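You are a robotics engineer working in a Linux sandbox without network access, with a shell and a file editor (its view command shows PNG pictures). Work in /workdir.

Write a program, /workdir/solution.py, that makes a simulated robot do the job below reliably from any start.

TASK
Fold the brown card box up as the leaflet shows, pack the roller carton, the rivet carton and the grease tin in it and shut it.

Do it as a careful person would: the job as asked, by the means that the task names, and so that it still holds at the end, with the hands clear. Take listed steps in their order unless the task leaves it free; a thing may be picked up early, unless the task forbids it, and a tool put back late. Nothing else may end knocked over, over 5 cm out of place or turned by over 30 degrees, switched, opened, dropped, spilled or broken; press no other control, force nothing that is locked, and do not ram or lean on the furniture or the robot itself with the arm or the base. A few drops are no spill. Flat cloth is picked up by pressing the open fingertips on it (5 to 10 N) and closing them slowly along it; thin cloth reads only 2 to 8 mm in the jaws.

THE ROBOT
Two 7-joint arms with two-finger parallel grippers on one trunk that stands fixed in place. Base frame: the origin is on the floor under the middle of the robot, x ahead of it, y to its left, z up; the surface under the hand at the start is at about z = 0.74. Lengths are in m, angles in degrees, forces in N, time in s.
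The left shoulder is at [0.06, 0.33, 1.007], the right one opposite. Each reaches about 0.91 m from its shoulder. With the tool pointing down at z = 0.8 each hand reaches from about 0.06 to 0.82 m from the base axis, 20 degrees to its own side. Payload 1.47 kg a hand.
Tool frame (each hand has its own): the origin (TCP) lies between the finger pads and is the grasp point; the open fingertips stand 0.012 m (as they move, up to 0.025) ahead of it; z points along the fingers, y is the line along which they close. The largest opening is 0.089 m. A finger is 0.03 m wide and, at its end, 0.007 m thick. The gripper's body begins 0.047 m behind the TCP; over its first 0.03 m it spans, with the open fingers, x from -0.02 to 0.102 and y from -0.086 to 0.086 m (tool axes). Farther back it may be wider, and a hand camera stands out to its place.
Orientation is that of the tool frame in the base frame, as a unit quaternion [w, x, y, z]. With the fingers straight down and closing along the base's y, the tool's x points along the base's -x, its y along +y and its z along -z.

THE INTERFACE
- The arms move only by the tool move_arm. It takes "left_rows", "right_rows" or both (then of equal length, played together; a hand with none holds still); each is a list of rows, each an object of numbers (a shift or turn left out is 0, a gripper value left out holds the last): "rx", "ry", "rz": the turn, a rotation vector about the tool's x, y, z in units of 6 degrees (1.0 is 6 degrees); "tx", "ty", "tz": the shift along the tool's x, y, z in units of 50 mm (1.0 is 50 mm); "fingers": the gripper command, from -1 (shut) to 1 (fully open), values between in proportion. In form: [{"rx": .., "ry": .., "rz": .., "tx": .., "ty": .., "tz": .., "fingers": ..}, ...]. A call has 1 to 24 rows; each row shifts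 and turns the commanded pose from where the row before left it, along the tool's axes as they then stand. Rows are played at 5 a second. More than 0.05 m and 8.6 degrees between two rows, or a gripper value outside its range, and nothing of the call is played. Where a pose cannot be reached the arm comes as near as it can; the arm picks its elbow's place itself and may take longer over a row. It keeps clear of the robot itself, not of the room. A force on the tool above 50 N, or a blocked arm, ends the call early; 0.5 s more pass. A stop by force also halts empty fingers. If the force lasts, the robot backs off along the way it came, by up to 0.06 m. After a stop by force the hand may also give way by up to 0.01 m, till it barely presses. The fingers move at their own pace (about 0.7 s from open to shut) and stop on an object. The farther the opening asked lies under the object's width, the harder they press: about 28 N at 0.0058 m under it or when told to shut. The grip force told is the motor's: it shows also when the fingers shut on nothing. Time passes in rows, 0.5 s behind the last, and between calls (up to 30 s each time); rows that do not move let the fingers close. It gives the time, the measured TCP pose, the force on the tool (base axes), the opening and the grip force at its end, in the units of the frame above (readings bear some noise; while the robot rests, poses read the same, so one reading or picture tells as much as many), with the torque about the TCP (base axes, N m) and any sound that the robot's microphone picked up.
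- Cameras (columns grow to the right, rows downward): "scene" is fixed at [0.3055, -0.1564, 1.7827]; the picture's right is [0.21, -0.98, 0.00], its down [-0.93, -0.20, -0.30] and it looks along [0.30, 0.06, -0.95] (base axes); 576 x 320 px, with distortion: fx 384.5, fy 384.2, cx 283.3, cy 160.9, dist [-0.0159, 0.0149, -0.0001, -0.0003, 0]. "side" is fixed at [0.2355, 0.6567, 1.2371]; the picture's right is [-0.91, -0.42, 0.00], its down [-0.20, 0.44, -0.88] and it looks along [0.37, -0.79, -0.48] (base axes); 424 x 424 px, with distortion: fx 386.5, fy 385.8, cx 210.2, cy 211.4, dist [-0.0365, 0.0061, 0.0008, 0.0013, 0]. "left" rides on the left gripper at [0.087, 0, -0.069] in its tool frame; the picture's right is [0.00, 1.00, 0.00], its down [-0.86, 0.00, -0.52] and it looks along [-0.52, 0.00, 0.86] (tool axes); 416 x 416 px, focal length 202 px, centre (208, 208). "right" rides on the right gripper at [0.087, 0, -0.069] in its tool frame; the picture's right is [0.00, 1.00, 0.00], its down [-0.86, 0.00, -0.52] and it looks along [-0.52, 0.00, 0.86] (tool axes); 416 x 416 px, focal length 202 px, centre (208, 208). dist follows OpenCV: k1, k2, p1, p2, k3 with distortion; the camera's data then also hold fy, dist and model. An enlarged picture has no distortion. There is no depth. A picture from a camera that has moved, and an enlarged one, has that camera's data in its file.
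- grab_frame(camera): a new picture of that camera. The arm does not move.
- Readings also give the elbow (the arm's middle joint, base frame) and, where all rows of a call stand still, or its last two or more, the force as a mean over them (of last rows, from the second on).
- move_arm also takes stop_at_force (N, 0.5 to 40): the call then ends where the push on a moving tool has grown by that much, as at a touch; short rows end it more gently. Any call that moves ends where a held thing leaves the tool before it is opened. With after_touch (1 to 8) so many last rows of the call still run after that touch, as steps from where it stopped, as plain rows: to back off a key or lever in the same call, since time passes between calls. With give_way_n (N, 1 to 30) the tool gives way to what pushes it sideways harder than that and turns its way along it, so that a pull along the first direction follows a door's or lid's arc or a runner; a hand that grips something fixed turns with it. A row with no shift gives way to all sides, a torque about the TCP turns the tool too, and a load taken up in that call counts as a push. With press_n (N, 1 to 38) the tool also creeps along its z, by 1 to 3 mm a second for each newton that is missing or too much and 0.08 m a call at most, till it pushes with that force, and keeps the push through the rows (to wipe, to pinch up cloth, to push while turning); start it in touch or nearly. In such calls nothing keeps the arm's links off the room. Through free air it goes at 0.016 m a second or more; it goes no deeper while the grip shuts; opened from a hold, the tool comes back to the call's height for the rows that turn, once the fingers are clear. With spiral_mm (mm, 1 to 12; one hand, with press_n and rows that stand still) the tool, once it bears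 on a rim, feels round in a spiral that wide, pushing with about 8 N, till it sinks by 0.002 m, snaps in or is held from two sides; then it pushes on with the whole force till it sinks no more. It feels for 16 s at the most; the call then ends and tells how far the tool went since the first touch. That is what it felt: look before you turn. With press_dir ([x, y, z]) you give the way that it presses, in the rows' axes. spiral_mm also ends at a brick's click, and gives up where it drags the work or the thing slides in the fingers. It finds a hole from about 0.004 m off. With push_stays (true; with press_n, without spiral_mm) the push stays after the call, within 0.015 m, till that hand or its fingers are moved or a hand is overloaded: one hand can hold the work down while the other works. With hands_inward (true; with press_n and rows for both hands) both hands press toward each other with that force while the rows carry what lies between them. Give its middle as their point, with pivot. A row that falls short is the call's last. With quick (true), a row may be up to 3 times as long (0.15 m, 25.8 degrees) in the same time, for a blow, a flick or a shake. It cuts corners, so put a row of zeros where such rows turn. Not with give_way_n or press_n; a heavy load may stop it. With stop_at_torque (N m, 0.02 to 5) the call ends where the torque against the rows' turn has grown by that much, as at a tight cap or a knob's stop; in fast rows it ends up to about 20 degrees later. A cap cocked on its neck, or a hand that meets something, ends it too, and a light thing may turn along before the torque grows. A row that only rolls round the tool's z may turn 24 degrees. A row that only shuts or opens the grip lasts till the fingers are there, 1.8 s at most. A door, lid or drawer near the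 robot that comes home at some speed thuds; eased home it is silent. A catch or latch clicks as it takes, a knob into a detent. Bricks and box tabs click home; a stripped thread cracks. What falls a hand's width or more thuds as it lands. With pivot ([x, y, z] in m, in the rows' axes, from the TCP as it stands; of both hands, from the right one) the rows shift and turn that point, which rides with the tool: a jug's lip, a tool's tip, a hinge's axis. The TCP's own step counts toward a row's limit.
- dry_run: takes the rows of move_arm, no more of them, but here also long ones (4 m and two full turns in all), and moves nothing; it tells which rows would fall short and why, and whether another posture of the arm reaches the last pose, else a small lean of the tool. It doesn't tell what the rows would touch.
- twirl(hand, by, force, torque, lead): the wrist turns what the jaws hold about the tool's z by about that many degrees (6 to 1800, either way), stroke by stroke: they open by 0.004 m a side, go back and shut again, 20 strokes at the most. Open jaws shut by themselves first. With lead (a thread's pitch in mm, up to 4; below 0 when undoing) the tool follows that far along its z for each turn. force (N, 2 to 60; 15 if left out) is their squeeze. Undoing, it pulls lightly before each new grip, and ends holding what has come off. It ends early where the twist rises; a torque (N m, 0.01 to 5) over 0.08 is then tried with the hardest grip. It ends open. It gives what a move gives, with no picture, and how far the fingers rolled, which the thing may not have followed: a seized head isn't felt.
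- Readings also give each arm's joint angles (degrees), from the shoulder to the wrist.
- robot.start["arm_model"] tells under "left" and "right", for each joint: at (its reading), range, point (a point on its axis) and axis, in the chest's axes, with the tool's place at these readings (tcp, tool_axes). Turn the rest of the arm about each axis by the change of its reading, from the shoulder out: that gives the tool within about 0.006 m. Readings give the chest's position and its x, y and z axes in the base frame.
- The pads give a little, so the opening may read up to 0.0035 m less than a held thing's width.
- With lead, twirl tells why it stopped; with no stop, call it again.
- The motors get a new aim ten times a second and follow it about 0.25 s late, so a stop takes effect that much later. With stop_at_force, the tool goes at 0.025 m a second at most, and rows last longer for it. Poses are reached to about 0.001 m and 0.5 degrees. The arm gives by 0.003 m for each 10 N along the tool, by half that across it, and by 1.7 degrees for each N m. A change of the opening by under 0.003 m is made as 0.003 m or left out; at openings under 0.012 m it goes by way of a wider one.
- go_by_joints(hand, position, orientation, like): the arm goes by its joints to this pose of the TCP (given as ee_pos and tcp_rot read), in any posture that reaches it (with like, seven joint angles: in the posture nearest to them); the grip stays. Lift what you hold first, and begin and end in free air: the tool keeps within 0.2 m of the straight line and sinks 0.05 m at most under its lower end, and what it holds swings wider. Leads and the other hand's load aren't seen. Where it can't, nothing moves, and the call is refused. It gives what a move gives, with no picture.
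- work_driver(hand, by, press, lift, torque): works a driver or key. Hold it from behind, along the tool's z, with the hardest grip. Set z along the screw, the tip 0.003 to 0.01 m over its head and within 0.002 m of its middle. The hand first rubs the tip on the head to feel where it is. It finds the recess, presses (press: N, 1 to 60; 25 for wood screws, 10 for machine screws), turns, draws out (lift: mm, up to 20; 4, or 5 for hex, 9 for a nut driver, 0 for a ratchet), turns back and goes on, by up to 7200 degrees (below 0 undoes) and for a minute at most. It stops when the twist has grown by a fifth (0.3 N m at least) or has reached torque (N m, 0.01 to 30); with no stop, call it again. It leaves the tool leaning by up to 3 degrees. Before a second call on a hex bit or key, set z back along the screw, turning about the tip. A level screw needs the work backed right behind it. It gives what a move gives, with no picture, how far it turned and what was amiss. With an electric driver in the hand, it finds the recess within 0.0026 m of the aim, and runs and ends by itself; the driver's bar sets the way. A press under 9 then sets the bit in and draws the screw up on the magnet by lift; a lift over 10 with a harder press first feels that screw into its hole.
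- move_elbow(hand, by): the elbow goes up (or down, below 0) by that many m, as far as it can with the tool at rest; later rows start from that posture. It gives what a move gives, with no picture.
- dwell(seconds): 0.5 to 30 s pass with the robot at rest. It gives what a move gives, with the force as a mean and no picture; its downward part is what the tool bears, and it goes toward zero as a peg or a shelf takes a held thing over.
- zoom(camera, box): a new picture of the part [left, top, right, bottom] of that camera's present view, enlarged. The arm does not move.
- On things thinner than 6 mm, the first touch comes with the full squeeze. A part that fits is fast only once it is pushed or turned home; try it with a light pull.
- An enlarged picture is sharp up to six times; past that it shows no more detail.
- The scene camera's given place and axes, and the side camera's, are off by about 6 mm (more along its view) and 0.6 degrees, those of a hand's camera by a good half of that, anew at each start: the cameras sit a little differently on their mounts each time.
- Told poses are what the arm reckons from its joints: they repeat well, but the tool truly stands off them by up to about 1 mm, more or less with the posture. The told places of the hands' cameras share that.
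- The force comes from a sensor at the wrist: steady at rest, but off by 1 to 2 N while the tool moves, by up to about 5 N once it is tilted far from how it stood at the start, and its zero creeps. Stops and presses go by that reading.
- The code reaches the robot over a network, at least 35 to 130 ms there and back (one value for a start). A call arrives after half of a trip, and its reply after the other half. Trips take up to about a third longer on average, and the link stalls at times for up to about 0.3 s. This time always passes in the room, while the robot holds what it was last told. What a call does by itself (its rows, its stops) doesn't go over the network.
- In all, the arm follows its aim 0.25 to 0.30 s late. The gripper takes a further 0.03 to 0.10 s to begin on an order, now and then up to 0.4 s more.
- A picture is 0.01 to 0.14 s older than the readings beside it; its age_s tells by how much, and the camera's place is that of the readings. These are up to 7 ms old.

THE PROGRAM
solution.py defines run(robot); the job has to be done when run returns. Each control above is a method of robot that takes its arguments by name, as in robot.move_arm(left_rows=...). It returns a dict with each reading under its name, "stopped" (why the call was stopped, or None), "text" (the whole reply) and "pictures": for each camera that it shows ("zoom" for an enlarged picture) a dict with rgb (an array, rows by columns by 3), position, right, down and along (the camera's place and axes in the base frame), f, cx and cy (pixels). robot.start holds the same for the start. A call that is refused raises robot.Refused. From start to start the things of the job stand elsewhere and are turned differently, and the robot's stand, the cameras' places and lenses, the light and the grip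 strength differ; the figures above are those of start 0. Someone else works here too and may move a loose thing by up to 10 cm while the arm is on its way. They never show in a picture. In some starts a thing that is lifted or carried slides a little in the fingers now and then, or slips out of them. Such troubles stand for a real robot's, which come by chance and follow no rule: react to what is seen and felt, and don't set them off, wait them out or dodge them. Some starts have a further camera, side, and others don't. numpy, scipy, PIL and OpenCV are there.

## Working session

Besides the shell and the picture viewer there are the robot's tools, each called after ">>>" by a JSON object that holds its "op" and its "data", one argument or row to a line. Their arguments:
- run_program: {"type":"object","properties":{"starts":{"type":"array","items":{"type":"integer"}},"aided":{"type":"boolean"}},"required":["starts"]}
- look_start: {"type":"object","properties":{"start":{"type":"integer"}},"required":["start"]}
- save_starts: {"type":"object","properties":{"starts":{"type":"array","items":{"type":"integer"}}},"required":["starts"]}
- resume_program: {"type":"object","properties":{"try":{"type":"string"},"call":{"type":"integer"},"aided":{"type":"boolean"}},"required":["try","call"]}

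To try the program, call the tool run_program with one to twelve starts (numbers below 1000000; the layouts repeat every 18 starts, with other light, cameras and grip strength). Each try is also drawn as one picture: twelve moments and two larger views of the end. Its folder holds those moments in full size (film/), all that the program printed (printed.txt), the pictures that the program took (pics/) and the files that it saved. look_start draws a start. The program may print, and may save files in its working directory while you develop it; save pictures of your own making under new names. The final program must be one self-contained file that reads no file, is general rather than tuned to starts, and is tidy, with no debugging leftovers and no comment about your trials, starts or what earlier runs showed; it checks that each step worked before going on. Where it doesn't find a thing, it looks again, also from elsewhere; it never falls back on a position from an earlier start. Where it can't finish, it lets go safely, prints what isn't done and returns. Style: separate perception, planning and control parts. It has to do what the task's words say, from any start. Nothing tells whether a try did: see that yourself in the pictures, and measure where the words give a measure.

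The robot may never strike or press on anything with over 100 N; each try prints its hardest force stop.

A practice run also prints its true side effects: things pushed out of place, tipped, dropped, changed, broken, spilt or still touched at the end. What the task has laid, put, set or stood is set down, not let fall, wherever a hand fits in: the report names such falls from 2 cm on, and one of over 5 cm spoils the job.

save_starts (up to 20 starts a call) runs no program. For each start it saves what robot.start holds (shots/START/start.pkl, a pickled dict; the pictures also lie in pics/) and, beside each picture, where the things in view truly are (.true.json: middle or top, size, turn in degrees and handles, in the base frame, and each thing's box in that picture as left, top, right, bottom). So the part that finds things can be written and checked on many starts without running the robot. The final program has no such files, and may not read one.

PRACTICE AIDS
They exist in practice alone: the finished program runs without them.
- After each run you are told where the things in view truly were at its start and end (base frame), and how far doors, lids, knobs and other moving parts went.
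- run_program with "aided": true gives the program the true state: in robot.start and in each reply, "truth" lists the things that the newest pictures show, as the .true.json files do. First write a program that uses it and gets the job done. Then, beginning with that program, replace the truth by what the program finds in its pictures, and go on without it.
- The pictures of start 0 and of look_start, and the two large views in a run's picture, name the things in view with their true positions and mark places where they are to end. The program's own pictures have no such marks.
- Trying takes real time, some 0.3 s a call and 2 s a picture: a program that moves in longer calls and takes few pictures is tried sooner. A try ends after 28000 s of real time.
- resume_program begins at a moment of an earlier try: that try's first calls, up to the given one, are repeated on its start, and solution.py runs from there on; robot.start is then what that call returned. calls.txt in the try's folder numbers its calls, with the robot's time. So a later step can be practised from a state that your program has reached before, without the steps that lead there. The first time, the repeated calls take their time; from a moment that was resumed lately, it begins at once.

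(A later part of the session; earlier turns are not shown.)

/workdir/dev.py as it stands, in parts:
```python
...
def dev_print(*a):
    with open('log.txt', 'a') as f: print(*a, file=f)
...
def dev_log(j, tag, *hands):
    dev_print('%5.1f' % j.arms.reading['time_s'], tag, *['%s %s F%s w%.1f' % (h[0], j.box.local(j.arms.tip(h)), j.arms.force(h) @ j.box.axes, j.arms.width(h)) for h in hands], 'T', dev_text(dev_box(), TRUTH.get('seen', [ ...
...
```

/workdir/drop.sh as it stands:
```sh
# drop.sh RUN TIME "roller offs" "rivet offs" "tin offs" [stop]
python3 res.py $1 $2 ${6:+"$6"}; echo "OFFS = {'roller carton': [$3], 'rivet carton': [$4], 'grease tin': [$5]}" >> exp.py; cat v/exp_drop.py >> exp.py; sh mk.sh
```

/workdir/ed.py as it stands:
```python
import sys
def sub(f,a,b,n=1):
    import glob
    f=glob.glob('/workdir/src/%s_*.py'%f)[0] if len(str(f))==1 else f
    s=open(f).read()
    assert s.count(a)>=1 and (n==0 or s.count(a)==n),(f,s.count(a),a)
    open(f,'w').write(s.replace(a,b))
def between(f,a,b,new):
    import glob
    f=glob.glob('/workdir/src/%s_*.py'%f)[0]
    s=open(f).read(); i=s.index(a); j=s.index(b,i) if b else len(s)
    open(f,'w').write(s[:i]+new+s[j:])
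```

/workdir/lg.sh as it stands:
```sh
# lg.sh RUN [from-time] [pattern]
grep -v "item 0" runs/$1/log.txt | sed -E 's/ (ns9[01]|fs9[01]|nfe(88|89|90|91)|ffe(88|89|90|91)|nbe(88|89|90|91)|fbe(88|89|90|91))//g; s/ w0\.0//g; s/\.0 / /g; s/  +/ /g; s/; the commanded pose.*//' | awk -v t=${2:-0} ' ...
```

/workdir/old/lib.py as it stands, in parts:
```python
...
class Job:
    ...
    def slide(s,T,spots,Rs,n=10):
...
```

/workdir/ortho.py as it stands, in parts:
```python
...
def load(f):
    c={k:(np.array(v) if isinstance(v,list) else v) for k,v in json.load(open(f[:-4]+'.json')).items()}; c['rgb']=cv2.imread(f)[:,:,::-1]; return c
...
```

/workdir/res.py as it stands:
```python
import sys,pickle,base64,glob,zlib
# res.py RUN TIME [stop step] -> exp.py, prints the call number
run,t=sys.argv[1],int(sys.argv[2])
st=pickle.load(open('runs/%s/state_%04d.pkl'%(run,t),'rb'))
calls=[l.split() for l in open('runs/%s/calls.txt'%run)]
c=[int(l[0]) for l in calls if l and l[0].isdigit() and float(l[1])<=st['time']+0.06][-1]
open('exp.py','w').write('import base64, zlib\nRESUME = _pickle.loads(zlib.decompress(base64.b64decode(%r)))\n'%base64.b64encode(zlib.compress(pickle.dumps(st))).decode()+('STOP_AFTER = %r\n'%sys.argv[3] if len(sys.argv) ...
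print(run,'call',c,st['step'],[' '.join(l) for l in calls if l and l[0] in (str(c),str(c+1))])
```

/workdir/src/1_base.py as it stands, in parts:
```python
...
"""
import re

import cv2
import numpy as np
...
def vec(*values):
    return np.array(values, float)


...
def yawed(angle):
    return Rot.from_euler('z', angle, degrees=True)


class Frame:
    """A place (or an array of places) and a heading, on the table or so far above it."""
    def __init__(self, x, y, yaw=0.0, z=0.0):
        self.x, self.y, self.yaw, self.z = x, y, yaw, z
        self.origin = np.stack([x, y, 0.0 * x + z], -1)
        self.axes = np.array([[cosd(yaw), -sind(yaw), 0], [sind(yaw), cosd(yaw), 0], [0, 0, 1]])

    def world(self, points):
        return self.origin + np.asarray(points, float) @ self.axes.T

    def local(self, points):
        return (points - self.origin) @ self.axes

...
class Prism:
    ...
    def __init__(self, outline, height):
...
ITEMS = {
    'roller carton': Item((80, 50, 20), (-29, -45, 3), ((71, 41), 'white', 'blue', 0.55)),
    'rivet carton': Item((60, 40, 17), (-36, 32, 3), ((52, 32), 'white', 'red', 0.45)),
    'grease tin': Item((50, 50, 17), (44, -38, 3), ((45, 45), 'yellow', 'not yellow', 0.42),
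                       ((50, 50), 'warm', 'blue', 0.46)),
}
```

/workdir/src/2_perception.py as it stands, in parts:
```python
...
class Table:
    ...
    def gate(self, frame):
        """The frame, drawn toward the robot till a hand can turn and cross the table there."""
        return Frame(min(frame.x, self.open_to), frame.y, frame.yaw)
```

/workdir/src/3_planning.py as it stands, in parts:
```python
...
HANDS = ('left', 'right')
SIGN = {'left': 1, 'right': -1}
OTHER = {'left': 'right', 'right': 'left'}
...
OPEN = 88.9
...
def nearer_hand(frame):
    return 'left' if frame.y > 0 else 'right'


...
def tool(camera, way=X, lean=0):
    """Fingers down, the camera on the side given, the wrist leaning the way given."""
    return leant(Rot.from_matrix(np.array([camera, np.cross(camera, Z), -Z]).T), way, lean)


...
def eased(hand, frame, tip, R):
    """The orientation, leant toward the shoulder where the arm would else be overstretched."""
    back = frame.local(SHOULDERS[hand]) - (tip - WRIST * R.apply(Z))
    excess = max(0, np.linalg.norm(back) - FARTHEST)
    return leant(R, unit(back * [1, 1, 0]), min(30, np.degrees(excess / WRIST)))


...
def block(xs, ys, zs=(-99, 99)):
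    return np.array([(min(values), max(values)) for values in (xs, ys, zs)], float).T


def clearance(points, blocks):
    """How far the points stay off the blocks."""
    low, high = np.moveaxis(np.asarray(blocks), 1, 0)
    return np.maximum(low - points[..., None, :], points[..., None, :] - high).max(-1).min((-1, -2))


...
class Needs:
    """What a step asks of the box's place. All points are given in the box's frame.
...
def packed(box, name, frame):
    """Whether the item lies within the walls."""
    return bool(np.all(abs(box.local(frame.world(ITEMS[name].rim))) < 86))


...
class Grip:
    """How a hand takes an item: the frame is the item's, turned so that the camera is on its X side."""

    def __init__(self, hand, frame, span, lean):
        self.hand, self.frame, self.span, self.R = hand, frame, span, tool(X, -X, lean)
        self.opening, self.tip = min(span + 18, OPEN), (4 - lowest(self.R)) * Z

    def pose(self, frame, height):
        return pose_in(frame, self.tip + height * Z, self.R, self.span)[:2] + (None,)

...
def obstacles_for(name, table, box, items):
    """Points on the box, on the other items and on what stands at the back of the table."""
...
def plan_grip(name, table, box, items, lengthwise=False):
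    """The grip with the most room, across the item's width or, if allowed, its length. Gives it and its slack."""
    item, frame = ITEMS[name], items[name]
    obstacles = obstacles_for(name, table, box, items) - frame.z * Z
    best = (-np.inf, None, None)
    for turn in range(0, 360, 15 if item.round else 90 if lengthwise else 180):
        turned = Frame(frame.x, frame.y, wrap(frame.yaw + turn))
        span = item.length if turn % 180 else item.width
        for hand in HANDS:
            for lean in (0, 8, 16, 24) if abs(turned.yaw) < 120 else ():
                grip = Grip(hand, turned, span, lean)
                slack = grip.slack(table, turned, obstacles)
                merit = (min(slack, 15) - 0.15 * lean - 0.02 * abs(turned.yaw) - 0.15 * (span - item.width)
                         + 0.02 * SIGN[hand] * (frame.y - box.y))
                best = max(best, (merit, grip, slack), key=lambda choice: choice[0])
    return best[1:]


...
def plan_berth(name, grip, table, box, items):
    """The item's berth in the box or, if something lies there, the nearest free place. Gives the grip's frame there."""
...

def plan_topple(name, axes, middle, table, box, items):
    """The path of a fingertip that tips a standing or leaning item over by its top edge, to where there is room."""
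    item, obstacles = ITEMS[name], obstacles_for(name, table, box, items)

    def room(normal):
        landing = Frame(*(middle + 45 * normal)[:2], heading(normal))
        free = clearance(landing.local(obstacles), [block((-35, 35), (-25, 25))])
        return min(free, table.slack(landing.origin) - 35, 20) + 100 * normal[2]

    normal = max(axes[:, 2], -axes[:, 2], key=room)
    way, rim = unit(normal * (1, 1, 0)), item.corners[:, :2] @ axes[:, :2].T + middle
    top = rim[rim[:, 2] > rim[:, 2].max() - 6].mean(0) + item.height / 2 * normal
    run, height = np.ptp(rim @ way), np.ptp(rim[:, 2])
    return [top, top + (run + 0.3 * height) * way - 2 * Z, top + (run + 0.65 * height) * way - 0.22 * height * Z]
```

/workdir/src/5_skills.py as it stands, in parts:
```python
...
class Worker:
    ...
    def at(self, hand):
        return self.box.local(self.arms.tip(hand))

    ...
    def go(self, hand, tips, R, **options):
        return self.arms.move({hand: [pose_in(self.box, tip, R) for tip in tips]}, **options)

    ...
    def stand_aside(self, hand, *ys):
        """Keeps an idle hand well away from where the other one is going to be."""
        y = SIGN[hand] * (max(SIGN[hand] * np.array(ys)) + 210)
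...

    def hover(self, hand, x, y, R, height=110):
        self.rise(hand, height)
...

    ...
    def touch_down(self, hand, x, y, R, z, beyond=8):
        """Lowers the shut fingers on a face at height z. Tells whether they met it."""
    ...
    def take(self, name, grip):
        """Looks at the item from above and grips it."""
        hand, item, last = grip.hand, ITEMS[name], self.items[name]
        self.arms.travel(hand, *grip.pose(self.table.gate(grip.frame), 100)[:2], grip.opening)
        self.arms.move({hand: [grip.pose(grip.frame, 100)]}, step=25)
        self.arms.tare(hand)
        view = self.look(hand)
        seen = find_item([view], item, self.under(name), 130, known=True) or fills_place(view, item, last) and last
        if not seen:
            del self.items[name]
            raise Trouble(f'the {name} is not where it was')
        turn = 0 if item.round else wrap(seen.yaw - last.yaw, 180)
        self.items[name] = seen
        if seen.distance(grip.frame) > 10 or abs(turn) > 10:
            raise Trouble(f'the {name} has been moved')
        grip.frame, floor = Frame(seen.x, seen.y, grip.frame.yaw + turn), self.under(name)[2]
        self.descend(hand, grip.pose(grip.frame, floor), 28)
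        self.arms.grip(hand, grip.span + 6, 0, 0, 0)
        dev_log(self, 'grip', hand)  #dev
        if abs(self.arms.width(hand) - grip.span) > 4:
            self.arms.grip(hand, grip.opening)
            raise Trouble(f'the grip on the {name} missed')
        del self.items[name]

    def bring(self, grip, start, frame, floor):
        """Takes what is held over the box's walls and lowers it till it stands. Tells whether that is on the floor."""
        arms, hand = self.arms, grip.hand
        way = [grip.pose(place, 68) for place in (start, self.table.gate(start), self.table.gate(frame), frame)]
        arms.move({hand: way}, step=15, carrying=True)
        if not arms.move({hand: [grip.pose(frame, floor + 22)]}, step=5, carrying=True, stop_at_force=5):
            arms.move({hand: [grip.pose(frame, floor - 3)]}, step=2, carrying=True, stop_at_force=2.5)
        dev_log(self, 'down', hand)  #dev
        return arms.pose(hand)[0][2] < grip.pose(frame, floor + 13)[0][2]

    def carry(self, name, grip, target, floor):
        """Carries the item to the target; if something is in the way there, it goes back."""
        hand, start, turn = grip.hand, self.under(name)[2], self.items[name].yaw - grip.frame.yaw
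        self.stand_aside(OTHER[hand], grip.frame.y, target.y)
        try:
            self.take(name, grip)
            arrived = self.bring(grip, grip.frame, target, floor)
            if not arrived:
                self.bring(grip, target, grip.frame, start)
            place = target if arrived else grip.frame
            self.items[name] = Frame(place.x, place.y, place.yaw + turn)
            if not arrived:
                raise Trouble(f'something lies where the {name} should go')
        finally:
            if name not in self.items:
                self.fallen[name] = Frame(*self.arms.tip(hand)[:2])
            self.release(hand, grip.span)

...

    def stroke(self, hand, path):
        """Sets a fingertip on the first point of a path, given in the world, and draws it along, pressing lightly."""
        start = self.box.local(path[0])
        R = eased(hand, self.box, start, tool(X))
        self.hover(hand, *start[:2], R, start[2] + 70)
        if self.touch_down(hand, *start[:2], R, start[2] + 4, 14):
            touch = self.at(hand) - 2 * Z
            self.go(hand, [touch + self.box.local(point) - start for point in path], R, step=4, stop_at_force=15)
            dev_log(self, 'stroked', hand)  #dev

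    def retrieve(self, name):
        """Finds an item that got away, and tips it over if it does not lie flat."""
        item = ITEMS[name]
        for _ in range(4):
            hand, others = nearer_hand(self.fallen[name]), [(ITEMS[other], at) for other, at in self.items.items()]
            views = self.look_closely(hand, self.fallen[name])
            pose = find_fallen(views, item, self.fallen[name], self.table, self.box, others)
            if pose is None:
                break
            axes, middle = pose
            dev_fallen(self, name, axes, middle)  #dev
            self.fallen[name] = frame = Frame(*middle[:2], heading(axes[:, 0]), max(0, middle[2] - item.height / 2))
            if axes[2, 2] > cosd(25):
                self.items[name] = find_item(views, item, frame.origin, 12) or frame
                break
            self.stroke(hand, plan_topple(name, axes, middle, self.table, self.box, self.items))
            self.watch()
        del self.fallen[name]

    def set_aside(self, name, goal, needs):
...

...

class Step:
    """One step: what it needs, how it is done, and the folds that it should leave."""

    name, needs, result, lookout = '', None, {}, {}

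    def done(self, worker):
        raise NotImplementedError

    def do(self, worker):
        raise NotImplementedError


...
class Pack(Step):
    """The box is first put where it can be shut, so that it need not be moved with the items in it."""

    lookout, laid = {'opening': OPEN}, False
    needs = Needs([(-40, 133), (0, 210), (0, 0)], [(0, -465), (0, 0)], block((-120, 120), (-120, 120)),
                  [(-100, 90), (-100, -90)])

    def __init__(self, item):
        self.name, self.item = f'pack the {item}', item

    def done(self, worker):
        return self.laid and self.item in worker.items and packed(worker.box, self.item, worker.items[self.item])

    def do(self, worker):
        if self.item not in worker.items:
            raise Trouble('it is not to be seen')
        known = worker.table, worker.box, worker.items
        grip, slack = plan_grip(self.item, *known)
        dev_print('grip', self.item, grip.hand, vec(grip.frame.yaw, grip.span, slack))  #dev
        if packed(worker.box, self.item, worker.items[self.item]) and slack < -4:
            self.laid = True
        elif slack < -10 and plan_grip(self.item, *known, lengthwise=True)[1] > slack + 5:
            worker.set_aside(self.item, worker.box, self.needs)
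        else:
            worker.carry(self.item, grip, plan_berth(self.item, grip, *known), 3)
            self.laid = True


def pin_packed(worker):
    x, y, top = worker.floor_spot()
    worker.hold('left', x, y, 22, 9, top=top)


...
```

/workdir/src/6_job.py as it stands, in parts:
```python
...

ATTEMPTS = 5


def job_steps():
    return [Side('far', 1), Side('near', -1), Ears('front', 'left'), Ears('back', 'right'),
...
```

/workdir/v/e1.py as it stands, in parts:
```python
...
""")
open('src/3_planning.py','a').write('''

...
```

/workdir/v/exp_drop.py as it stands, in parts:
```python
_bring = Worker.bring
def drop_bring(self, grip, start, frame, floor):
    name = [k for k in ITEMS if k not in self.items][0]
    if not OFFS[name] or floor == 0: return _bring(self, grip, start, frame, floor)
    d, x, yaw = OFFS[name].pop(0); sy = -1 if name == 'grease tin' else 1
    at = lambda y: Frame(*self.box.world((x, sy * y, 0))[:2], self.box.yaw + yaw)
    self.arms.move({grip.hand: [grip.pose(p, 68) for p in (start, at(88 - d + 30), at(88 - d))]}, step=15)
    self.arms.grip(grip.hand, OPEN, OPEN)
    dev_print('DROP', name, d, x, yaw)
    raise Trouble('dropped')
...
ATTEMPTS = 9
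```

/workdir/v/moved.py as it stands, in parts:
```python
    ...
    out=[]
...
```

>>> {"op": "resume_program", "data": {
  "try": "054_start201",
  "call": 442,
  "aided": true
}}

```text
start 201: the program ran to its end; ended at 1449 s after 467 calls; force stops 0; side effects: kb rivets was dropped, not set down; rivet carton was let fall 5 cm into its place; grease tin was let fall 4 cm into its place; picture: runs/056_start201/film.png
truly, at the start (base frame, m): brown card box middle [0.653, 0.03, 0.741], turned 164.0 degrees; roller carton middle [0.587, 0.374, 0.75], turned -108.0 degrees; brown card box inside top [0.653, 0.028, 0.743], turned 164.0 degrees; rivet carton middle [0.758, 0.27, 0.748], turned 171.0 degrees; grease tin middle [0.597, -0.39, 0.748], turned 170.0 degrees; brown card box right lid wing middle [0.49, -0.168, 0.741], turned to 0.0 degrees (shut 90.0, open 0.0); brown card box right back ear middle [0.512, -0.053, 0.741], turned to 0.0 degrees (shut 90.0, open 0.0); brown card box lid middle [0.59, -0.193, 0.741], turned to 0.0 degrees (shut 90.0, open 0.0); brown card box right front ear middle [0.577, 0.174, 0.741], turned to -0.0 degrees (shut 90.0, open 0.0); brown card box back wall middle [0.621, -0.084, 0.741], turned to -0.0 degrees (shut 90.0, open 0.0); brown card box right side middle [0.544, 0.061, 0.741], turned to 0.0 degrees (shut 90.0, open 0.0); brown card box lid flap middle [0.561, -0.297, 0.741], turned to 0.0 degrees (shut 90.0, open 0.0); brown card box left lid wing middle [0.688, -0.224, 0.741], turned to 0.0 degrees (shut 90.0, open 0.0); brown card box front wall middle [0.685, 0.144, 0.741], turned to -0.0 degrees (shut 90.0, open 0.0); brown card box wall top middle [0.694, 0.172, 0.741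], turned to -0.0 degrees (shut 90.0, open 0.0); brown card box inner wall middle [0.702, 0.201, 0.741], turned to -0.0 degrees (shut 90.0, open 0.0)
truly, at the end (base frame, m): brown card box middle [0.594, 0.01, 0.741], turned -180.0 degrees; roller carton middle [0.564, -0.035, 0.753], turned -180.0 degrees; brown card box inside top [0.594, 0.009, 0.743], turned -180.0 degrees; rivet carton middle [0.56, 0.056, 0.751], turned 0.0 degrees; grease tin middle [0.63, -0.031, 0.751], turned -47.0 degrees; brown card box wall top middle [0.593, 0.099, 0.795], turned to 86.3 degrees (shut 90.0, open 0.0); brown card box front wall middle [0.593, 0.102, 0.768], turned to 89.5 degrees (shut 90.0, open 0.0); brown card box inner wall middle [0.593, 0.095, 0.769], turned to 92.9 degrees (shut 90.0, open 0.0); brown card box lid flap middle [0.595, -0.312, 0.763], turned to 76.9 degrees (shut 90.0, open 0.0); brown card box left lid wing middle [0.674, -0.224, 0.762], turned to 97.7 degrees (shut 90.0, open 0.0); brown card box right lid wing middle [0.514, -0.225, 0.762], turned to 95.2 degrees (shut 90.0, open 0.0); brown card box lid middle [0.594, -0.221, 0.742], turned to -0.1 degrees (shut 90.0, open 0.0); brown card box left side middle [0.679, 0.011, 0.768], turned to 91.5 degrees (shut 90.0, open 0.0); brown card box right side middle [0.507, 0.01, 0.768], turned to 89.0 degrees (shut 90.0, open 0.0); brown card box right back ear middle [0.536, -0.08, 0.769], turned to 86.1 degrees (shut 90.0, open 0.0); brown card box back wall middle [0.594, -0.108, 0.742], turned to 0.0 degrees (shut 90.0, open 0.0)
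truly, parts that move: brown card box right lid wing turns from 90 (shut) to 0 (open) degrees: 0 at the start, 0 to 95.3 on the way, 95.2 at the end; brown card box right back ear turns from 90 (shut) to 0 (open) degrees: 0 at the start, 0 to 88.9 on the way, 86.1 at the end; brown card box lid turns from 90 (shut) to 0 (open) degrees: 0 at the start, -0.1 to 0 on the way, -0.1 at the end; brown card box right front ear turns from 90 (shut) to 0 (open) degrees: -0 at the start, -0 to 89.6 on the way, 89.6 at the end; brown card box back wall turns from 90 (shut) to 0 (open) degrees: -0 at the start, -0 to 0.1 on the way, 0 at the end; brown card box right side turns from 90 (shut) to 0 (open) degrees: 0 at the start, 0 to 89 on the way, 89 at the end; brown card box lid flap turns from 90 (shut) to 0 (open) degrees: 0 at the start, 0 to 77.1 on the way, 76.9 at the end; brown card box left lid wing turns from 90 (shut) to 0 (open) degrees: 0 at the start, 0 to 97.8 on the way, 97.7 at the end
pack the roller carton: dropped
pack the roller carton: dropped
pack the roller carton: dropped
pack the rivet carton: dropped
pack the rivet carton: dropped
pack the grease tin: dropped
pack the grease tin: something is in the way
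pack the grease tin: something is in the way
pack the grease tin: something is in the way
pack the grease tin: something is in the way
pack the grease tin: something is in the way
pack the grease tin: something is in the way
pack the grease tin: something is in the way
pack the grease tin: something is in the way
Stopped: 9 attempts failed. Not done: pack the grease tin, crease the back wall, shut the lid.
```

```bash
cd /workdir; sh lg.sh 056_start201 0 'DROP|FALLEN|TROUBLE|fallen|touch|stroked|^grip|aside|>>' | sed 's/ T .*//' | head -70
```

```text
 touch left True z 3.3 want 3.0
 touch right True z 3.3 want 3.0
grip roller carton left [72. 50. 87.3]
DROP roller carton 12 20 8
TROUBLE dropped
 fallen [611.6 59.5 20. ] [613. 62.4 0. 316.7 2.5 48.4] 2545 0.98
856.1 FALLEN 7 roller carton [21.8 29. 12.1] tilt 3 true [20.8 29.6 13. ] 180 yaw err 0
grip roller carton left [ 5.1 50. -2.9]
DROP roller carton -12 -20 0
TROUBLE dropped
 fallen [569.8 171.8 20. ] [571. 173.1 0. 254.6 0.2 105.5] 2362 0.70
904.8 FALLEN 9 roller carton [-19.2 141.6 10.1] tilt 0 true [-21.3 142.5 10. ] 0 yaw err 0
 touch left True z 3.5 want 3.0
 touch right True z 3.1 want 3.0
grip roller carton left [ 2. 50. 2.4]
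DROP roller carton 22 -20 5
TROUBLE dropped
 fallen [578.3 26. 20. ] [578.3 26.5 0.7 6.5 4.7 176.8] 2544 0.98
988.7 FALLEN 16 roller carton [-14.1 16.1 12.8] tilt 5 true [-15.4 16.6 13. ] 180 yaw err 0
grip roller carton left [ 3.3 50. 5.2]
grip rivet carton left [-10. 40. 20.6]
DROP rivet carton -18 -35 8
TROUBLE dropped
 fallen [546.9 135.8 20. ] [546.8 136.1 0.6 10.6 89.5 0.5] 1184 0.99
1066.7 FALLEN 19 rivet carton [-47. 125.3 21. ] tilt 90 true [-47.8 126.2 20. ] 90 yaw err 1
 touch left True z 40 want 44.883834049885905
1078.7 stroked l [-53.6 159.7 28.6] F[-0.5 -0. -0.4]
 fallen [551.8 136.1 20. ] [551.1 134.4 0.7 180.9 1.2 10.8] 1414 1.00
1111.2 FALLEN 23 rivet carton [-42.4 123.7 9.7] tilt 1 true [-47.5 126.3 20. ] 90 yaw err 2
aside rivet carton left [-78.2 60. 4.5]
grip rivet carton left [ 0. 40. 28.4]
DROP rivet carton 9 -35 0
TROUBLE dropped
 fallen [558.7 55. 20. ] [558.3 57.2 0.4 181.8 1.1 178.2] 1435 0.86
1194.7 FALLEN 26 rivet carton [-34.7 46.5 9.3] tilt 1 true [-35. 46.3 11. ] 0 yaw err -0
grip rivet carton left [ 0. 40. -6.2]
grip grease tin right [75. 50. 23.7]
DROP grease tin 20 45 0
TROUBLE dropped
 fallen [631.7 -42.9 20. ] [630.8 -45.5 4.4 205.6 79.6 39.2] 912 0.64
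1260.7 FALLEN 29 grease tin [ 38.6 -55.5 30.2] tilt 80 true [ 38.8 -56. 28. ] 81 yaw err -28
 touch right True z 51.5 want 57.84587344827304
1276.1 stroked r [ 21.7 -12.9 39.2] F[ 0.1 -0.1 0.1]
 fallen [630.8 -30.5 20. ] [628.1 -31.6 0.6 194.5 13.2 59.3] 1199 0.95
1305.9 FALLEN 33 grease tin [ 35.8 -41.2 14.6] tilt 13 true [ 35.7 -41.5 11. ] 180 yaw err -60
grip grease tin right [-1.9 50. -1. ]
TROUBLE something is in the way
grip grease tin right [-1.4 50. -0.8]
TROUBLE something is in the way
grip grease tin right [-1.4 50. -1. ]
TROUBLE something is in the way
grip grease tin right [-1.4 50. -1. ]
TROUBLE something is in the way
grip grease tin right [-1.4 50. -1. ]
TROUBLE something is in the way
grip grease tin right [-1.4 50. -1.1]
TROUBLE something is in the way
grip grease tin right [-1.3 50. -1.2]
TROUBLE something is in the way
grip grease tin right [-1.3 50. -1.2]
TROUBLE something is in the way
```

```bash
cd /workdir; grep -hE "^(grip|aside) " runs/05[0-4]*/log.txt | sed -E 's/[][]/ /g' | awk '$NF<12{print $1,$2,$4,$(NF-2),$(NF-1),$NF}' | sort -k6 -n | tr '\n' ';'; python3 - <<'E'
import pickle,glob,cv2,numpy as np
t=[]
for n,k in ((19,3),(23,3),(26,3),(33,3)):
    D=pickle.load(open('runs/056_start201/d%03d_close.pkl'%n,'rb'))
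    t.append(D['pics'][k][1]['rgb'][:300,58:358,::-1])
cv2.imwrite('v/a.png',np.hstack(t))
E
```

```text
aside grease right -15. 50. -13.7;grip grease right -15. 50. -13.7;grip grease right 0. 50. -12.5;grip roller left 66. 50. -3.8;grip roller left 32. 50. 3.1;grip roller left 42. 50. 7.2;aside roller left 60. 50. 9.4;grip roller left -76. 50. 10.2;grip roller left -76. 50. 10.5;grip roller left -76. 50. 11.;grip rivet left -42. 40. 11.8;grip roller left 58. 50. 11.9;
```

View /workdir/v/a.png

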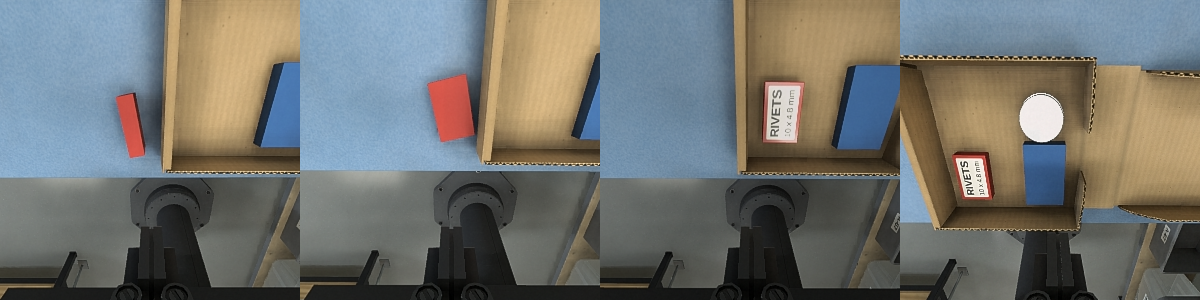

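```bash
cd /workdir; python3 - <<'E'
from ed import *
sub(1,"(-29, -45, 3), ((71","(-29, -38, 3), ((71")
sub(1,"(44, -38, 3)","(44, -20, 3)")
open('src/3_planning.py','a').write('''

def plan_slide(name, table, box, items):
    """The path of a fingertip that draws a flat item to where it can be gripped."""
    item, frame, obstacles = ITEMS[name], items[name], obstacles_for(name, table, box, items)

    def slack(shift):
        moved = Frame(frame.x + shift[0], frame.y + shift[1], frame.yaw, frame.z)
        return min(plan_grip(name, table, box, items | {name: moved})[1], table.slack(moved.world(item.rim)).min(),
                   clearance(moved.local(obstacles), [block(*item.rim.T[:2])]) + 8)

    shift = max((yawed(angle).apply(far * X) for far in (15, 30) for angle in range(0, 360, 45)), key=slack)
    top = frame.origin + item.height * Z
    return [top, top + 1.2 * shift]
''')
between(5,"    lookout, laid = {'opening': OPEN}, False","    needs = Needs([(-40, 133)","    lookout, laid, tries = {'opening': OPEN}, False, 0\n")
between(5,"        known = worker.table, worker.box, worker.items\n        grip, slack = plan_grip(self.item","def pin_packed",'''        known = worker.table, worker.box, worker.items
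        grip, slack = plan_grip(self.item, *known)
        dev_print('grip', self.item, grip.hand, vec(grip.frame.yaw, grip.span, slack))  #dev
        self.tries += 1
        if slack > (-15 if self.tries == 1 else 1):
            worker.carry(self.item, grip, plan_berth(self.item, grip, *known), 3)
            self.laid = True
        elif 0 and plan_grip(self.item, *known, lengthwise=True)[1] > 1:
            worker.set_aside(self.item, worker.box, self.needs)
        else:
            worker.slide(self.item)


''')
sub(5,'''    def retrieve(self''','''    def slide(self, name):
        frame = self.items[name]
        self.stand_aside(OTHER[nearer_hand(frame)], frame.y)
        self.stroke(nearer_hand(frame), plan_slide(name, self.table, self.box, self.items))
        self.fallen[name] = self.items.pop(name)

    def retrieve(self''')
E
sh drop.sh 054_start201 776 "(33,35,0)" "(9,-35,0),(-24,0,0)" "(20,45,0)"
```

```text
054_start201 call 442 pack the roller carton ['442 776.0 s dwell', '443 776.1 s grab_frame']
```

>>> {"op": "resume_program", "data": {
  "try": "054_start201",
  "call": 442,
  "aided": true
}}

```text
start 201: the program ran to its end; ended at 1233 s after 310 calls; force stops 0; side effects: kb rollers was dropped, not set down; roller carton was let fall 6 cm into its place; picture: runs/057_start201/film.png
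truly, at the start (base frame, m): brown card box middle [0.653, 0.03, 0.741], turned 164.0 degrees; roller carton middle [0.587, 0.374, 0.75], turned -108.0 degrees; brown card box inside top [0.653, 0.028, 0.743], turned 164.0 degrees; rivet carton middle [0.758, 0.27, 0.748], turned 171.0 degrees; grease tin middle [0.597, -0.39, 0.748], turned 170.0 degrees; brown card box right lid wing middle [0.49, -0.168, 0.741], turned to 0.0 degrees (shut 90.0, open 0.0); brown card box right back ear middle [0.512, -0.053, 0.741], turned to 0.0 degrees (shut 90.0, open 0.0); brown card box lid middle [0.59, -0.193, 0.741], turned to 0.0 degrees (shut 90.0, open 0.0); brown card box right front ear middle [0.577, 0.174, 0.741], turned to -0.0 degrees (shut 90.0, open 0.0); brown card box back wall middle [0.621, -0.084, 0.741], turned to -0.0 degrees (shut 90.0, open 0.0); brown card box right side middle [0.544, 0.061, 0.741], turned to 0.0 degrees (shut 90.0, open 0.0); brown card box lid flap middle [0.561, -0.297, 0.741], turned to 0.0 degrees (shut 90.0, open 0.0); brown card box left lid wing middle [0.688, -0.224, 0.741], turned to 0.0 degrees (shut 90.0, open 0.0); brown card box front wall middle [0.685, 0.144, 0.741], turned to -0.0 degrees (shut 90.0, open 0.0); brown card box wall top middle [0.694, 0.172, 0.741], turned to -0.0 degrees (shut 90.0, open 0.0); brown card box inner wall middle [0.702, 0.201, 0.741], turned to -0.0 degrees (shut 90.0, open 0.0)
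truly, at the end (base frame, m): brown card box middle [0.602, 0.013, 0.741], turned 180.0 degrees; roller carton middle [0.64, 0.062, 0.753], turned -177.0 degrees; brown card box inside top [0.602, 0.011, 0.743], turned 180.0 degrees; rivet carton middle [0.758, 0.27, 0.748], turned 171.0 degrees; grease tin middle [0.597, -0.39, 0.748], turned 170.0 degrees; brown card box wall top middle [0.603, 0.102, 0.795], turned to 85.7 degrees (shut 90.0, open 0.0); brown card box front wall middle [0.603, 0.105, 0.768], turned to 89.5 degrees (shut 90.0, open 0.0); brown card box inner wall middle [0.603, 0.098, 0.769], turned to 93.5 degrees (shut 90.0, open 0.0); brown card box lid flap middle [0.6, -0.31, 0.763], turned to 76.7 degrees (shut 90.0, open 0.0); brown card box left lid wing middle [0.68, -0.222, 0.762], turned to 97.7 degrees (shut 90.0, open 0.0); brown card box right lid wing middle [0.521, -0.221, 0.762], turned to 95.2 degrees (shut 90.0, open 0.0); brown card box lid middle [0.601, -0.218, 0.742], turned to -0.0 degrees (shut 90.0, open 0.0); brown card box right side middle [0.515, 0.014, 0.768], turned to 89.0 degrees (shut 90.0, open 0.0); brown card box left side middle [0.689, 0.012, 0.768], turned to 89.2 degrees (shut 90.0, open 0.0); brown card box left back ear middle [0.659, -0.076, 0.768], turned to 88.5 degrees (shut 90.0, open 0.0); brown card box back wall middle [0.602, -0.105, 0.741], turned to 0.0 degrees (shut 90.0, open 0.0)
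truly, parts that move: brown card box right lid wing turns from 90 (shut) to 0 (open) degrees: 0 at the start, 0 to 95.3 on the way, 95.2 at the end; brown card box right back ear turns from 90 (shut) to 0 (open) degrees: 0 at the start, 0 to 88.9 on the way, 88.8 at the end; brown card box lid turns from 90 (shut) to 0 (open) degrees: 0 at the start, -0.8 to 0.1 on the way, -0 at the end; brown card box right front ear turns from 90 (shut) to 0 (open) degrees: -0 at the start, -0 to 89.6 on the way, 89.6 at the end; brown card box back wall turns from 90 (shut) to 0 (open) degrees: -0 at the start, -0.1 to 0.6 on the way, 0 at the end; brown card box right side turns from 90 (shut) to 0 (open) degrees: 0 at the start, 0 to 89 on the way, 89 at the end; brown card box lid flap turns from 90 (shut) to 0 (open) degrees: 0 at the start, 0 to 77.1 on the way, 76.7 at the end; brown card box left lid wing turns from 90 (shut) to 0 (open) degrees: 0 at the start, 0 to 97.8 on the way, 97.7 at the end
pack the roller carton: dropped
Stopped: 9 attempts failed. Not done: pack the roller carton, pack the rivet carton, pack the grease tin, crease the back wall, shut the lid.
```

```bash
cd /workdir; sh lg.sh 057_start201 0 'DROP|FALLEN|TROUBLE|stroked|^grip|aside|>>|place [^N]*\[' | sed 's/ T .*//' | head -70
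```

```text
place -21 [590.3 33.8] [22, 22, 22, 34, 34] []
grip roller carton left [72. 50. 87.]
DROP roller carton 33 35 0
TROUBLE dropped
853.5 FALLEN 7 roller carton [40.1 55.6 10.4] tilt 0 true [35.6 53.9 13. ] 0 yaw err -4
grip roller carton left [ 4. 50. -6.9]
868.3 stroked l [37.1 18.3 22.9] F[-0.6 3.2 5.6]
900 FALLEN 11 roller carton [37.8 55.5 10.2] tilt 0 true [36.2 54.1 13. ] 0 yaw err -4
grip roller carton left [ 4. 50. -7.4]
914.1 stroked l [39.1 21.7 22.8] F[-0.8 2.1 3.1]
946.9 FALLEN 15 roller carton [37.4 55.1 10. ] tilt 0 true [35.7 54. 13. ] 0 yaw err -3
grip roller carton left [ 4. 50. -7.9]
961.9 stroked l [37.4 17.9 23. ] F[-0.4 3.1 6. ]
992.7 FALLEN 19 roller carton [38.1 55. 10.3] tilt 0 true [35.8 53.4 13. ] 0 yaw err -3
grip roller carton left [ 4. 50. -7.4]
1007.6 stroked l [38.2 18.2 23.1] F[-0.5 2.7 5.9]
1039.9 FALLEN 23 roller carton [38.7 53.6 10.2] tilt 0 true [36. 52. 13.] 0 yaw err -1
grip roller carton left [ 2. 50. -6.9]
1053 stroked l [38.2 17.2 22.9] F[-1. 3. 5.5]
1085.2 FALLEN 27 roller carton [37.4 53.1 10.5] tilt 0 true [35.5 52.1 13. ] 0 yaw err -2
grip roller carton left [ 2. 50. -7.3]
1099 stroked l [37.5 17.4 22.7] F[-0.9 3. 5.9]
1131.8 FALLEN 31 roller carton [37.7 53. 10.5] tilt 1 true [36.4 51.6 13. ] 0 yaw err -2
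place -6 [598.3 27.8] [30, 30, 30, 42, 42] []
grip roller carton left [ 0. 50. -6.1]
1176.6 stroked l [38.2 14.9 22.8] F[-0.5 2.5 5.3]
1210.9 FALLEN 40 roller carton [38. 51.5 10.1] tilt 0 true [36.1 51.4 13. ] 0 yaw err -1
grip roller carton left [ 2. 50. -6.6]
1225.5 stroked l [37.2 14.4 22.9] F[-1. 2.5 5.6]
```

```bash
cd /workdir
python3 - <<'E'
from ed import *
between(3,"\n\ndef plan_slide",None,"")
between(5,"    def slide(self","    def retrieve(self","")
between(5,"        self.tries += 1\n        if slack > (-15","def pin_packed",'''        inside, self.tries = packed(worker.box, self.item, worker.items[self.item]), self.tries + 1
        if slack < 0 < plan_grip(self.item, *known, lengthwise=True)[1]:
            worker.set_aside(self.item, worker.box, self.needs)
        elif inside and (slack < 0 or self.tries == ATTEMPTS):
            self.laid = True
        else:
            via = [] if inside else [plan_entry(worker.box, grip.frame)]
            worker.carry(self.item, grip, plan_berth(self.item, grip, *known), 3, via)
            self.laid = True


''')
sub(3,"def plan_topple(",'''def plan_entry(box, start):
    """Where an item goes over the wall: away from the corners, out of which it could not be taken again."""
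    return Frame(*box.world((0, 135, 0) if box.local(start.origin)[1] > 0 else (30, -135, 0))[:2], box.yaw)


def plan_topple(''')
sub(5,"def bring(self, grip, start, frame, floor):","def bring(self, grip, start, frame, floor, via=()):")
sub(5,"""        way = [grip.pose(place, 68) for place in (start, self.table.gate(start), self.table.gate(frame), frame)]
""","""        way = [grip.pose(place, 68) for place in (start, *map(self.table.gate, (start, *via, frame)), frame)]
""")
sub(5,"def carry(self, name, grip, target, floor):","def carry(self, name, grip, target, floor, via=()):")
sub(5,"self.bring(grip, grip.frame, target, floor)","self.bring(grip, grip.frame, target, floor, via)")
sub(3,"def __init__(self, hand, frame, span, lean):","def __init__(self, hand, frame, span, lean, play=18):")
sub(3,"min(span + 18, OPEN)","min(span + play, OPEN)")
sub(3,"""        for hand in HANDS:
            for lean in (0, 8, 16, 24) if abs(turned.yaw) < 120 else ():
                grip = Grip(hand, turned, span, lean)
                slack = grip.slack(table, turned, obstacles)
                merit = (min(slack, 15) - 0.15 * lean - 0.02 * abs(turned.yaw) - 0.15 * (span - item.width)
                         + 0.02 * SIGN[hand] * (frame.y - box.y))
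                best = max(best, (merit, grip, slack), key=lambda choice: choice[0])
""","""        for hand, lean, play in product(HANDS, (0, 8, 16, 24), (18, 10)) if abs(turned.yaw) < 120 else ():
            grip = Grip(hand, turned, span, lean, play)
            slack = grip.slack(table, turned, obstacles)
            merit = (min(slack, 15) + 2 * min(slack, 3) + 0.6 * play - 0.15 * lean - 0.02 * abs(turned.yaw)
                     - 0.15 * (span - item.width) + 0.02 * SIGN[hand] * (frame.y - box.y))
            best = max(best, (merit, grip, slack), key=lambda choice: choice[0])
""")
sub(1,"import re\n","import re\nfrom itertools import product\n")
sub(5,"self.arms.grip(hand, grip.span + 6, 0, 0, 0)","self.arms.grip(hand, grip.span + 5, 0, 0, 0)")
between(5,"    def stroke(self","    def retrieve(self",'''    def topple(self, hand, path):
        """Sets a fingertip on the first point of a path, given in the world, and draws it along, pressing lightly."""
        start = self.box.local(path[0])
        R = eased(hand, self.box, start, tool(X))
        self.hover(hand, *start[:2], R, start[2] + 70)
        if self.touch_down(hand, *start[:2], R, start[2] + 4, 14):
            touch = self.at(hand) - Z
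            self.go(hand, [touch + self.box.local(point) - start for point in path], R, step=4, stop_at_force=15)
            dev_log(self, 'stroked', hand)  #dev

''')
sub(5,"self.stroke(hand","self.topple(hand")
sub(6,"ATTEMPTS = 5\n\n\n","")
sub(5,"class Step:","ATTEMPTS = 6\n\n\nclass Step:")
s=open('v/exp_drop.py').read().replace("frame, floor):","frame, floor, via=()):").replace("_bring(self, grip, start, frame, floor)","_bring(self, grip, start, frame, floor, via)")
open('v/exp_drop.py','w').write(s)
E
sed -n 1,12p src/6_job.py; sh drop.sh 054_start201 776 "(33,-12,0),(6,-8,0)" "(9,-22,0),(-24,0,0),(0,-10,0)" "(20,38,0),(-10,34,0),(4,35,0)"
```

```text
# ---------------------------------------------------------------------------------------------------------------------
# The job
# ---------------------------------------------------------------------------------------------------------------------

def job_steps():
    return [Side('far', 1), Side('near', -1), Ears('front', 'left'), Ears('back', 'right'),
            WallTop(), FrontCrease(), FrontWall(), Wing('far', 1), Wing('near', -1), Flap(),
            *map(Pack, ITEMS), BackCrease(), Shut()]


054_start201 call 442 pack the roller carton ['442 776.0 s dwell', '443 776.1 s grab_frame']
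```

>>> {"op": "resume_program", "data": {
  "try": "054_start201",
  "call": 442,
  "aided": true
}}

```text
start 201: the program ran to its end; ended at 1694 s after 573 calls; force stops 0; side effects: none; picture: runs/058_start201/film.png
truly, at the start (base frame, m): brown card box middle [0.653, 0.03, 0.741], turned 164.0 degrees; roller carton middle [0.587, 0.374, 0.75], turned -108.0 degrees; brown card box inside top [0.653, 0.028, 0.743], turned 164.0 degrees; rivet carton middle [0.758, 0.27, 0.748], turned 171.0 degrees; grease tin middle [0.597, -0.39, 0.748], turned 170.0 degrees; brown card box right lid wing middle [0.49, -0.168, 0.741], turned to 0.0 degrees (shut 90.0, open 0.0); brown card box right back ear middle [0.512, -0.053, 0.741], turned to 0.0 degrees (shut 90.0, open 0.0); brown card box lid middle [0.59, -0.193, 0.741], turned to 0.0 degrees (shut 90.0, open 0.0); brown card box right front ear middle [0.577, 0.174, 0.741], turned to -0.0 degrees (shut 90.0, open 0.0); brown card box back wall middle [0.621, -0.084, 0.741], turned to -0.0 degrees (shut 90.0, open 0.0); brown card box right side middle [0.544, 0.061, 0.741], turned to 0.0 degrees (shut 90.0, open 0.0); brown card box lid flap middle [0.561, -0.297, 0.741], turned to 0.0 degrees (shut 90.0, open 0.0); brown card box left lid wing middle [0.688, -0.224, 0.741], turned to 0.0 degrees (shut 90.0, open 0.0); brown card box front wall middle [0.685, 0.144, 0.741], turned to -0.0 degrees (shut 90.0, open 0.0); brown card box wall top middle [0.694, 0.172, 0.741], turned to -0.0 degrees (shut 90.0, open 0.0); brown card box inner wall middle [0.702, 0.201, 0.741], turned to -0.0 degrees (shut 90.0, open 0.0)
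truly, at the end (base frame, m): brown card box middle [0.602, -0.003, 0.741], turned 179.0 degrees; roller carton middle [0.572, -0.04, 0.753], turned -4.0 degrees; rivet carton middle [0.566, 0.032, 0.751], turned 179.0 degrees; brown card box wall top middle [0.603, 0.086, 0.795], turned to 86.6 degrees (shut 90.0, open 0.0); brown card box lid flap middle [0.603, 0.077, 0.773], turned to 87.6 degrees (shut 90.0, open 0.0); brown card box front wall middle [0.603, 0.089, 0.768], turned to 89.5 degrees (shut 90.0, open 0.0); brown card box inner wall middle [0.603, 0.082, 0.769], turned to 92.6 degrees (shut 90.0, open 0.0); brown card box lid middle [0.602, -0.01, 0.795], turned to 92.1 degrees (shut 90.0, open 0.0); brown card box left lid wing middle [0.681, -0.007, 0.774], turned to 97.6 degrees (shut 90.0, open 0.0); brown card box right lid wing middle [0.522, -0.005, 0.774], turned to 95.1 degrees (shut 90.0, open 0.0); brown card box right side middle [0.515, -0.002, 0.768], turned to 89.5 degrees (shut 90.0, open 0.0); brown card box left side middle [0.689, -0.004, 0.768], turned to 89.5 degrees (shut 90.0, open 0.0); brown card box back wall middle [0.601, -0.095, 0.768], turned to 87.6 degrees (shut 90.0, open 0.0); brown card box left back ear middle [0.658, -0.092, 0.768], turned to 89.5 degrees (shut 90.0, open 0.0); brown card box right back ear middle [0.543, -0.091, 0.768], turned to 89.5 degrees (shut 90.0, open 0.0); leaflet middle [0.884, -0.025, 0.887], turned -90.0 degrees
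truly, parts that move: brown card box right lid wing turns from 90 (shut) to 0 (open) degrees: 0 at the start, 0 to 95.3 on the way, 95.1 at the end; brown card box right back ear turns from 90 (shut) to 0 (open) degrees: 0 at the start, 0 to 90 on the way, 89.5 at the end; brown card box lid turns from 90 (shut) to 0 (open) degrees: 0 at the start, -0.7 to 92.1 on the way, 92.1 at the end; brown card box right front ear turns from 90 (shut) to 0 (open) degrees: -0 at the start, -0 to 89.6 on the way, 89.6 at the end; brown card box back wall turns from 90 (shut) to 0 (open) degrees: -0 at the start, -0 to 90.5 on the way, 87.6 at the end; brown card box right side turns from 90 (shut) to 0 (open) degrees: 0 at the start, 0 to 89.5 on the way, 89.5 at the end; brown card box lid flap turns from 90 (shut) to 0 (open) degrees: 0 at the start, 0 to 107.6 on the way, 87.6 at the end; brown card box left lid wing turns from 90 (shut) to 0 (open) degrees: 0 at the start, 0 to 97.8 on the way, 97.6 at the end
pack the roller carton: dropped
pack the roller carton: dropped
pack the rivet carton: dropped
pack the rivet carton: dropped
pack the rivet carton: dropped
pack the grease tin: dropped
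pack the grease tin: dropped
pack the grease tin: dropped
The box is folded, packed and shut.
```

```bash
cd /workdir; sh lg.sh 058_start201 0 'DROP|FALLEN|TROUBLE [^d]|stroked|^grip|aside|>>|place [^N]*\[' | sed 's/ T .*//' | head -70
```

```text
place -21 [590.3 33.8] [22, 22, 22, 34, 34] []
grip roller carton left [72. 50. 87.3]
DROP roller carton 33 -12 0
855.4 FALLEN 7 roller carton [-12.4 57.4 10.1] tilt 0 true [-14.1 56.5 13. ] 0 yaw err -1
grip roller carton left [ 0. 50. -6.3]
aside roller carton left [90. 80. 4.6]
grip roller carton left [ 0. 50. 10.5]
DROP roller carton 6 -8 0
937.3 FALLEN 10 roller carton [-8.7 36.2 10.1] tilt 0 true [-10.4 37. 13. ] 180 yaw err 0
grip roller carton left [ 0.4 50. -5.4]
aside roller carton left [-89.6 80. 4.6]
grip roller carton left [ 0. 50. 12.9]
grip rivet carton left [-10. 40. 20.5]
 >> 1018.5 stopped in row 17 (left hand): the held thing left the tool
DROP rivet carton 9 -22 0
1052.2 FALLEN 14 rivet carton [ 50.2 157.5 9.2] tilt 1 true [ 48.6 158.1 8. ] 0 yaw err 1
grip rivet carton left [-4. 40. 2.9]
DROP rivet carton -24 0 0
1100.7 FALLEN 16 rivet carton [ 0.9 154.6 9.3] tilt 1 true [ -1.4 155.1 8. ] 180 yaw err 0
grip rivet carton left [ 2.1 40. 3.1]
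DROP rivet carton 0 -10 0
1146.3 FALLEN 18 rivet carton [-10.9 164.1 8.8] tilt 0 true [-12.7 164.3 8. ] 0 yaw err 0
grip rivet carton left [ 0. 40. 3.4]
grip grease tin right [45. 50. 17.1]
DROP grease tin 20 38 0
1231.7 FALLEN 21 grease tin [ 59.3 -60.3 28.2] tilt 83 true [ 57.5 -59. 28. ] 81 yaw err -17
1245.5 stroked r [ 60.6 -17. 40.2] F[ 0.6 0.3 -0.5]
1276.2 FALLEN 25 grease tin [ 60.2 -48.4 13.8] tilt 12 true [ 58.6 -47.9 11. ] 180 yaw err -12
grip grease tin right [-33.4 50. 2.1]
DROP grease tin -10 34 0
1326.8 FALLEN 27 grease tin [ -3.3 -133.5 8.5] tilt 0 true [ -3.9 -133. 11. ] 0 yaw err 27
place 30 [598.3 33.8] [30, 42, 42] ['grease tin']
aside grease tin right [-90. 50. 7.4]
grip grease tin right [60. 50. 23.7]
DROP grease tin 4 35 0
1426.9 FALLEN 30 grease tin [ -0. -70.3 25.7] tilt 46 true [ -0.3 -71. 26. ] 135 yaw err 54
1442.2 stroked r [ -0.8 -116.9 33.2] F[-0.1 0.2 0.1]
1474.1 FALLEN 34 grease tin [ 0.8 -90.8 13. ] tilt 11 true [ 0.3 -91.1 11. ] 180 yaw err -77
place -3 [602.3 9.8] [21, 46, 27] ['grease tin']
aside grease tin right [-48.4 50. -2.6]
place -2 [602.3 9.8] [21, 46, 27] []
grip grease tin right [ 0. 50. 14.4]
```

```bash
cd /workdir; for d in runs/05[0-4]*; do echo -n "$(grep -c pinch $d/log.txt)@$(grep pinch $d/log.txt | head -1 | awk '{print $3}') "; done; echo; grep -h TROUBLE runs/05[0-4]*/log.txt | sort | uniq -c; python3 v/moved.py 050 051 052 053 | grep -v "\[\] \[\]" | cut -c1-150; ls runs/058_start201/state_* | tail -2
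```

```text
2@27.6 3@26.5 3@26.0 3@25.9 2@27.2 2@27.2 6@20.8 2@27.6 6@23.7 3@24.9 6@21.8 2@24.0 2@28.0 3@25.7 4@23.6 2@27.6 2@22.6 3@24.6 5@22.4 3@28.5 2@27.9 3@23.5 4@25.5 2@22.8 2@27.7 4@21.3 
      3 TROUBLE it slipped out of the fingers
      1 TROUBLE something is in the way
      3 TROUBLE the box will not slide to where it can be worked on
      1 TROUBLE the finger slipped off the edge
      1 TROUBLE the grease tin is not where it was
      1 TROUBLE the grip on the grease tin missed
      1 TROUBLE the rivet carton has been moved
050_start21 ['014 rol [6, -201]'] []
051_start28 ['001 rol [1, 43]'] ['roller']
051_start30 ['001 rol [117, 49]'] ['roller']
052_start33 ['001 riv [161, 6]'] ['rivet']
052_start34 ['013 rol [28, -152]'] []
052_start35 ['015 gre [57, -11]'] []
052_start37 ['006 rol [64, 17]', '015 gre [-55, 55]'] ['grease']
053_start36 ['001 rol [-4, 60]'] ['roller']
053_start47 ['001 riv [55, -3]', '003 riv [48, 69]'] ['rivet', 'rivet', 'rivet']
runs/058_start201/state_1573.pkl
runs/058_start201/state_1623.pkl
```

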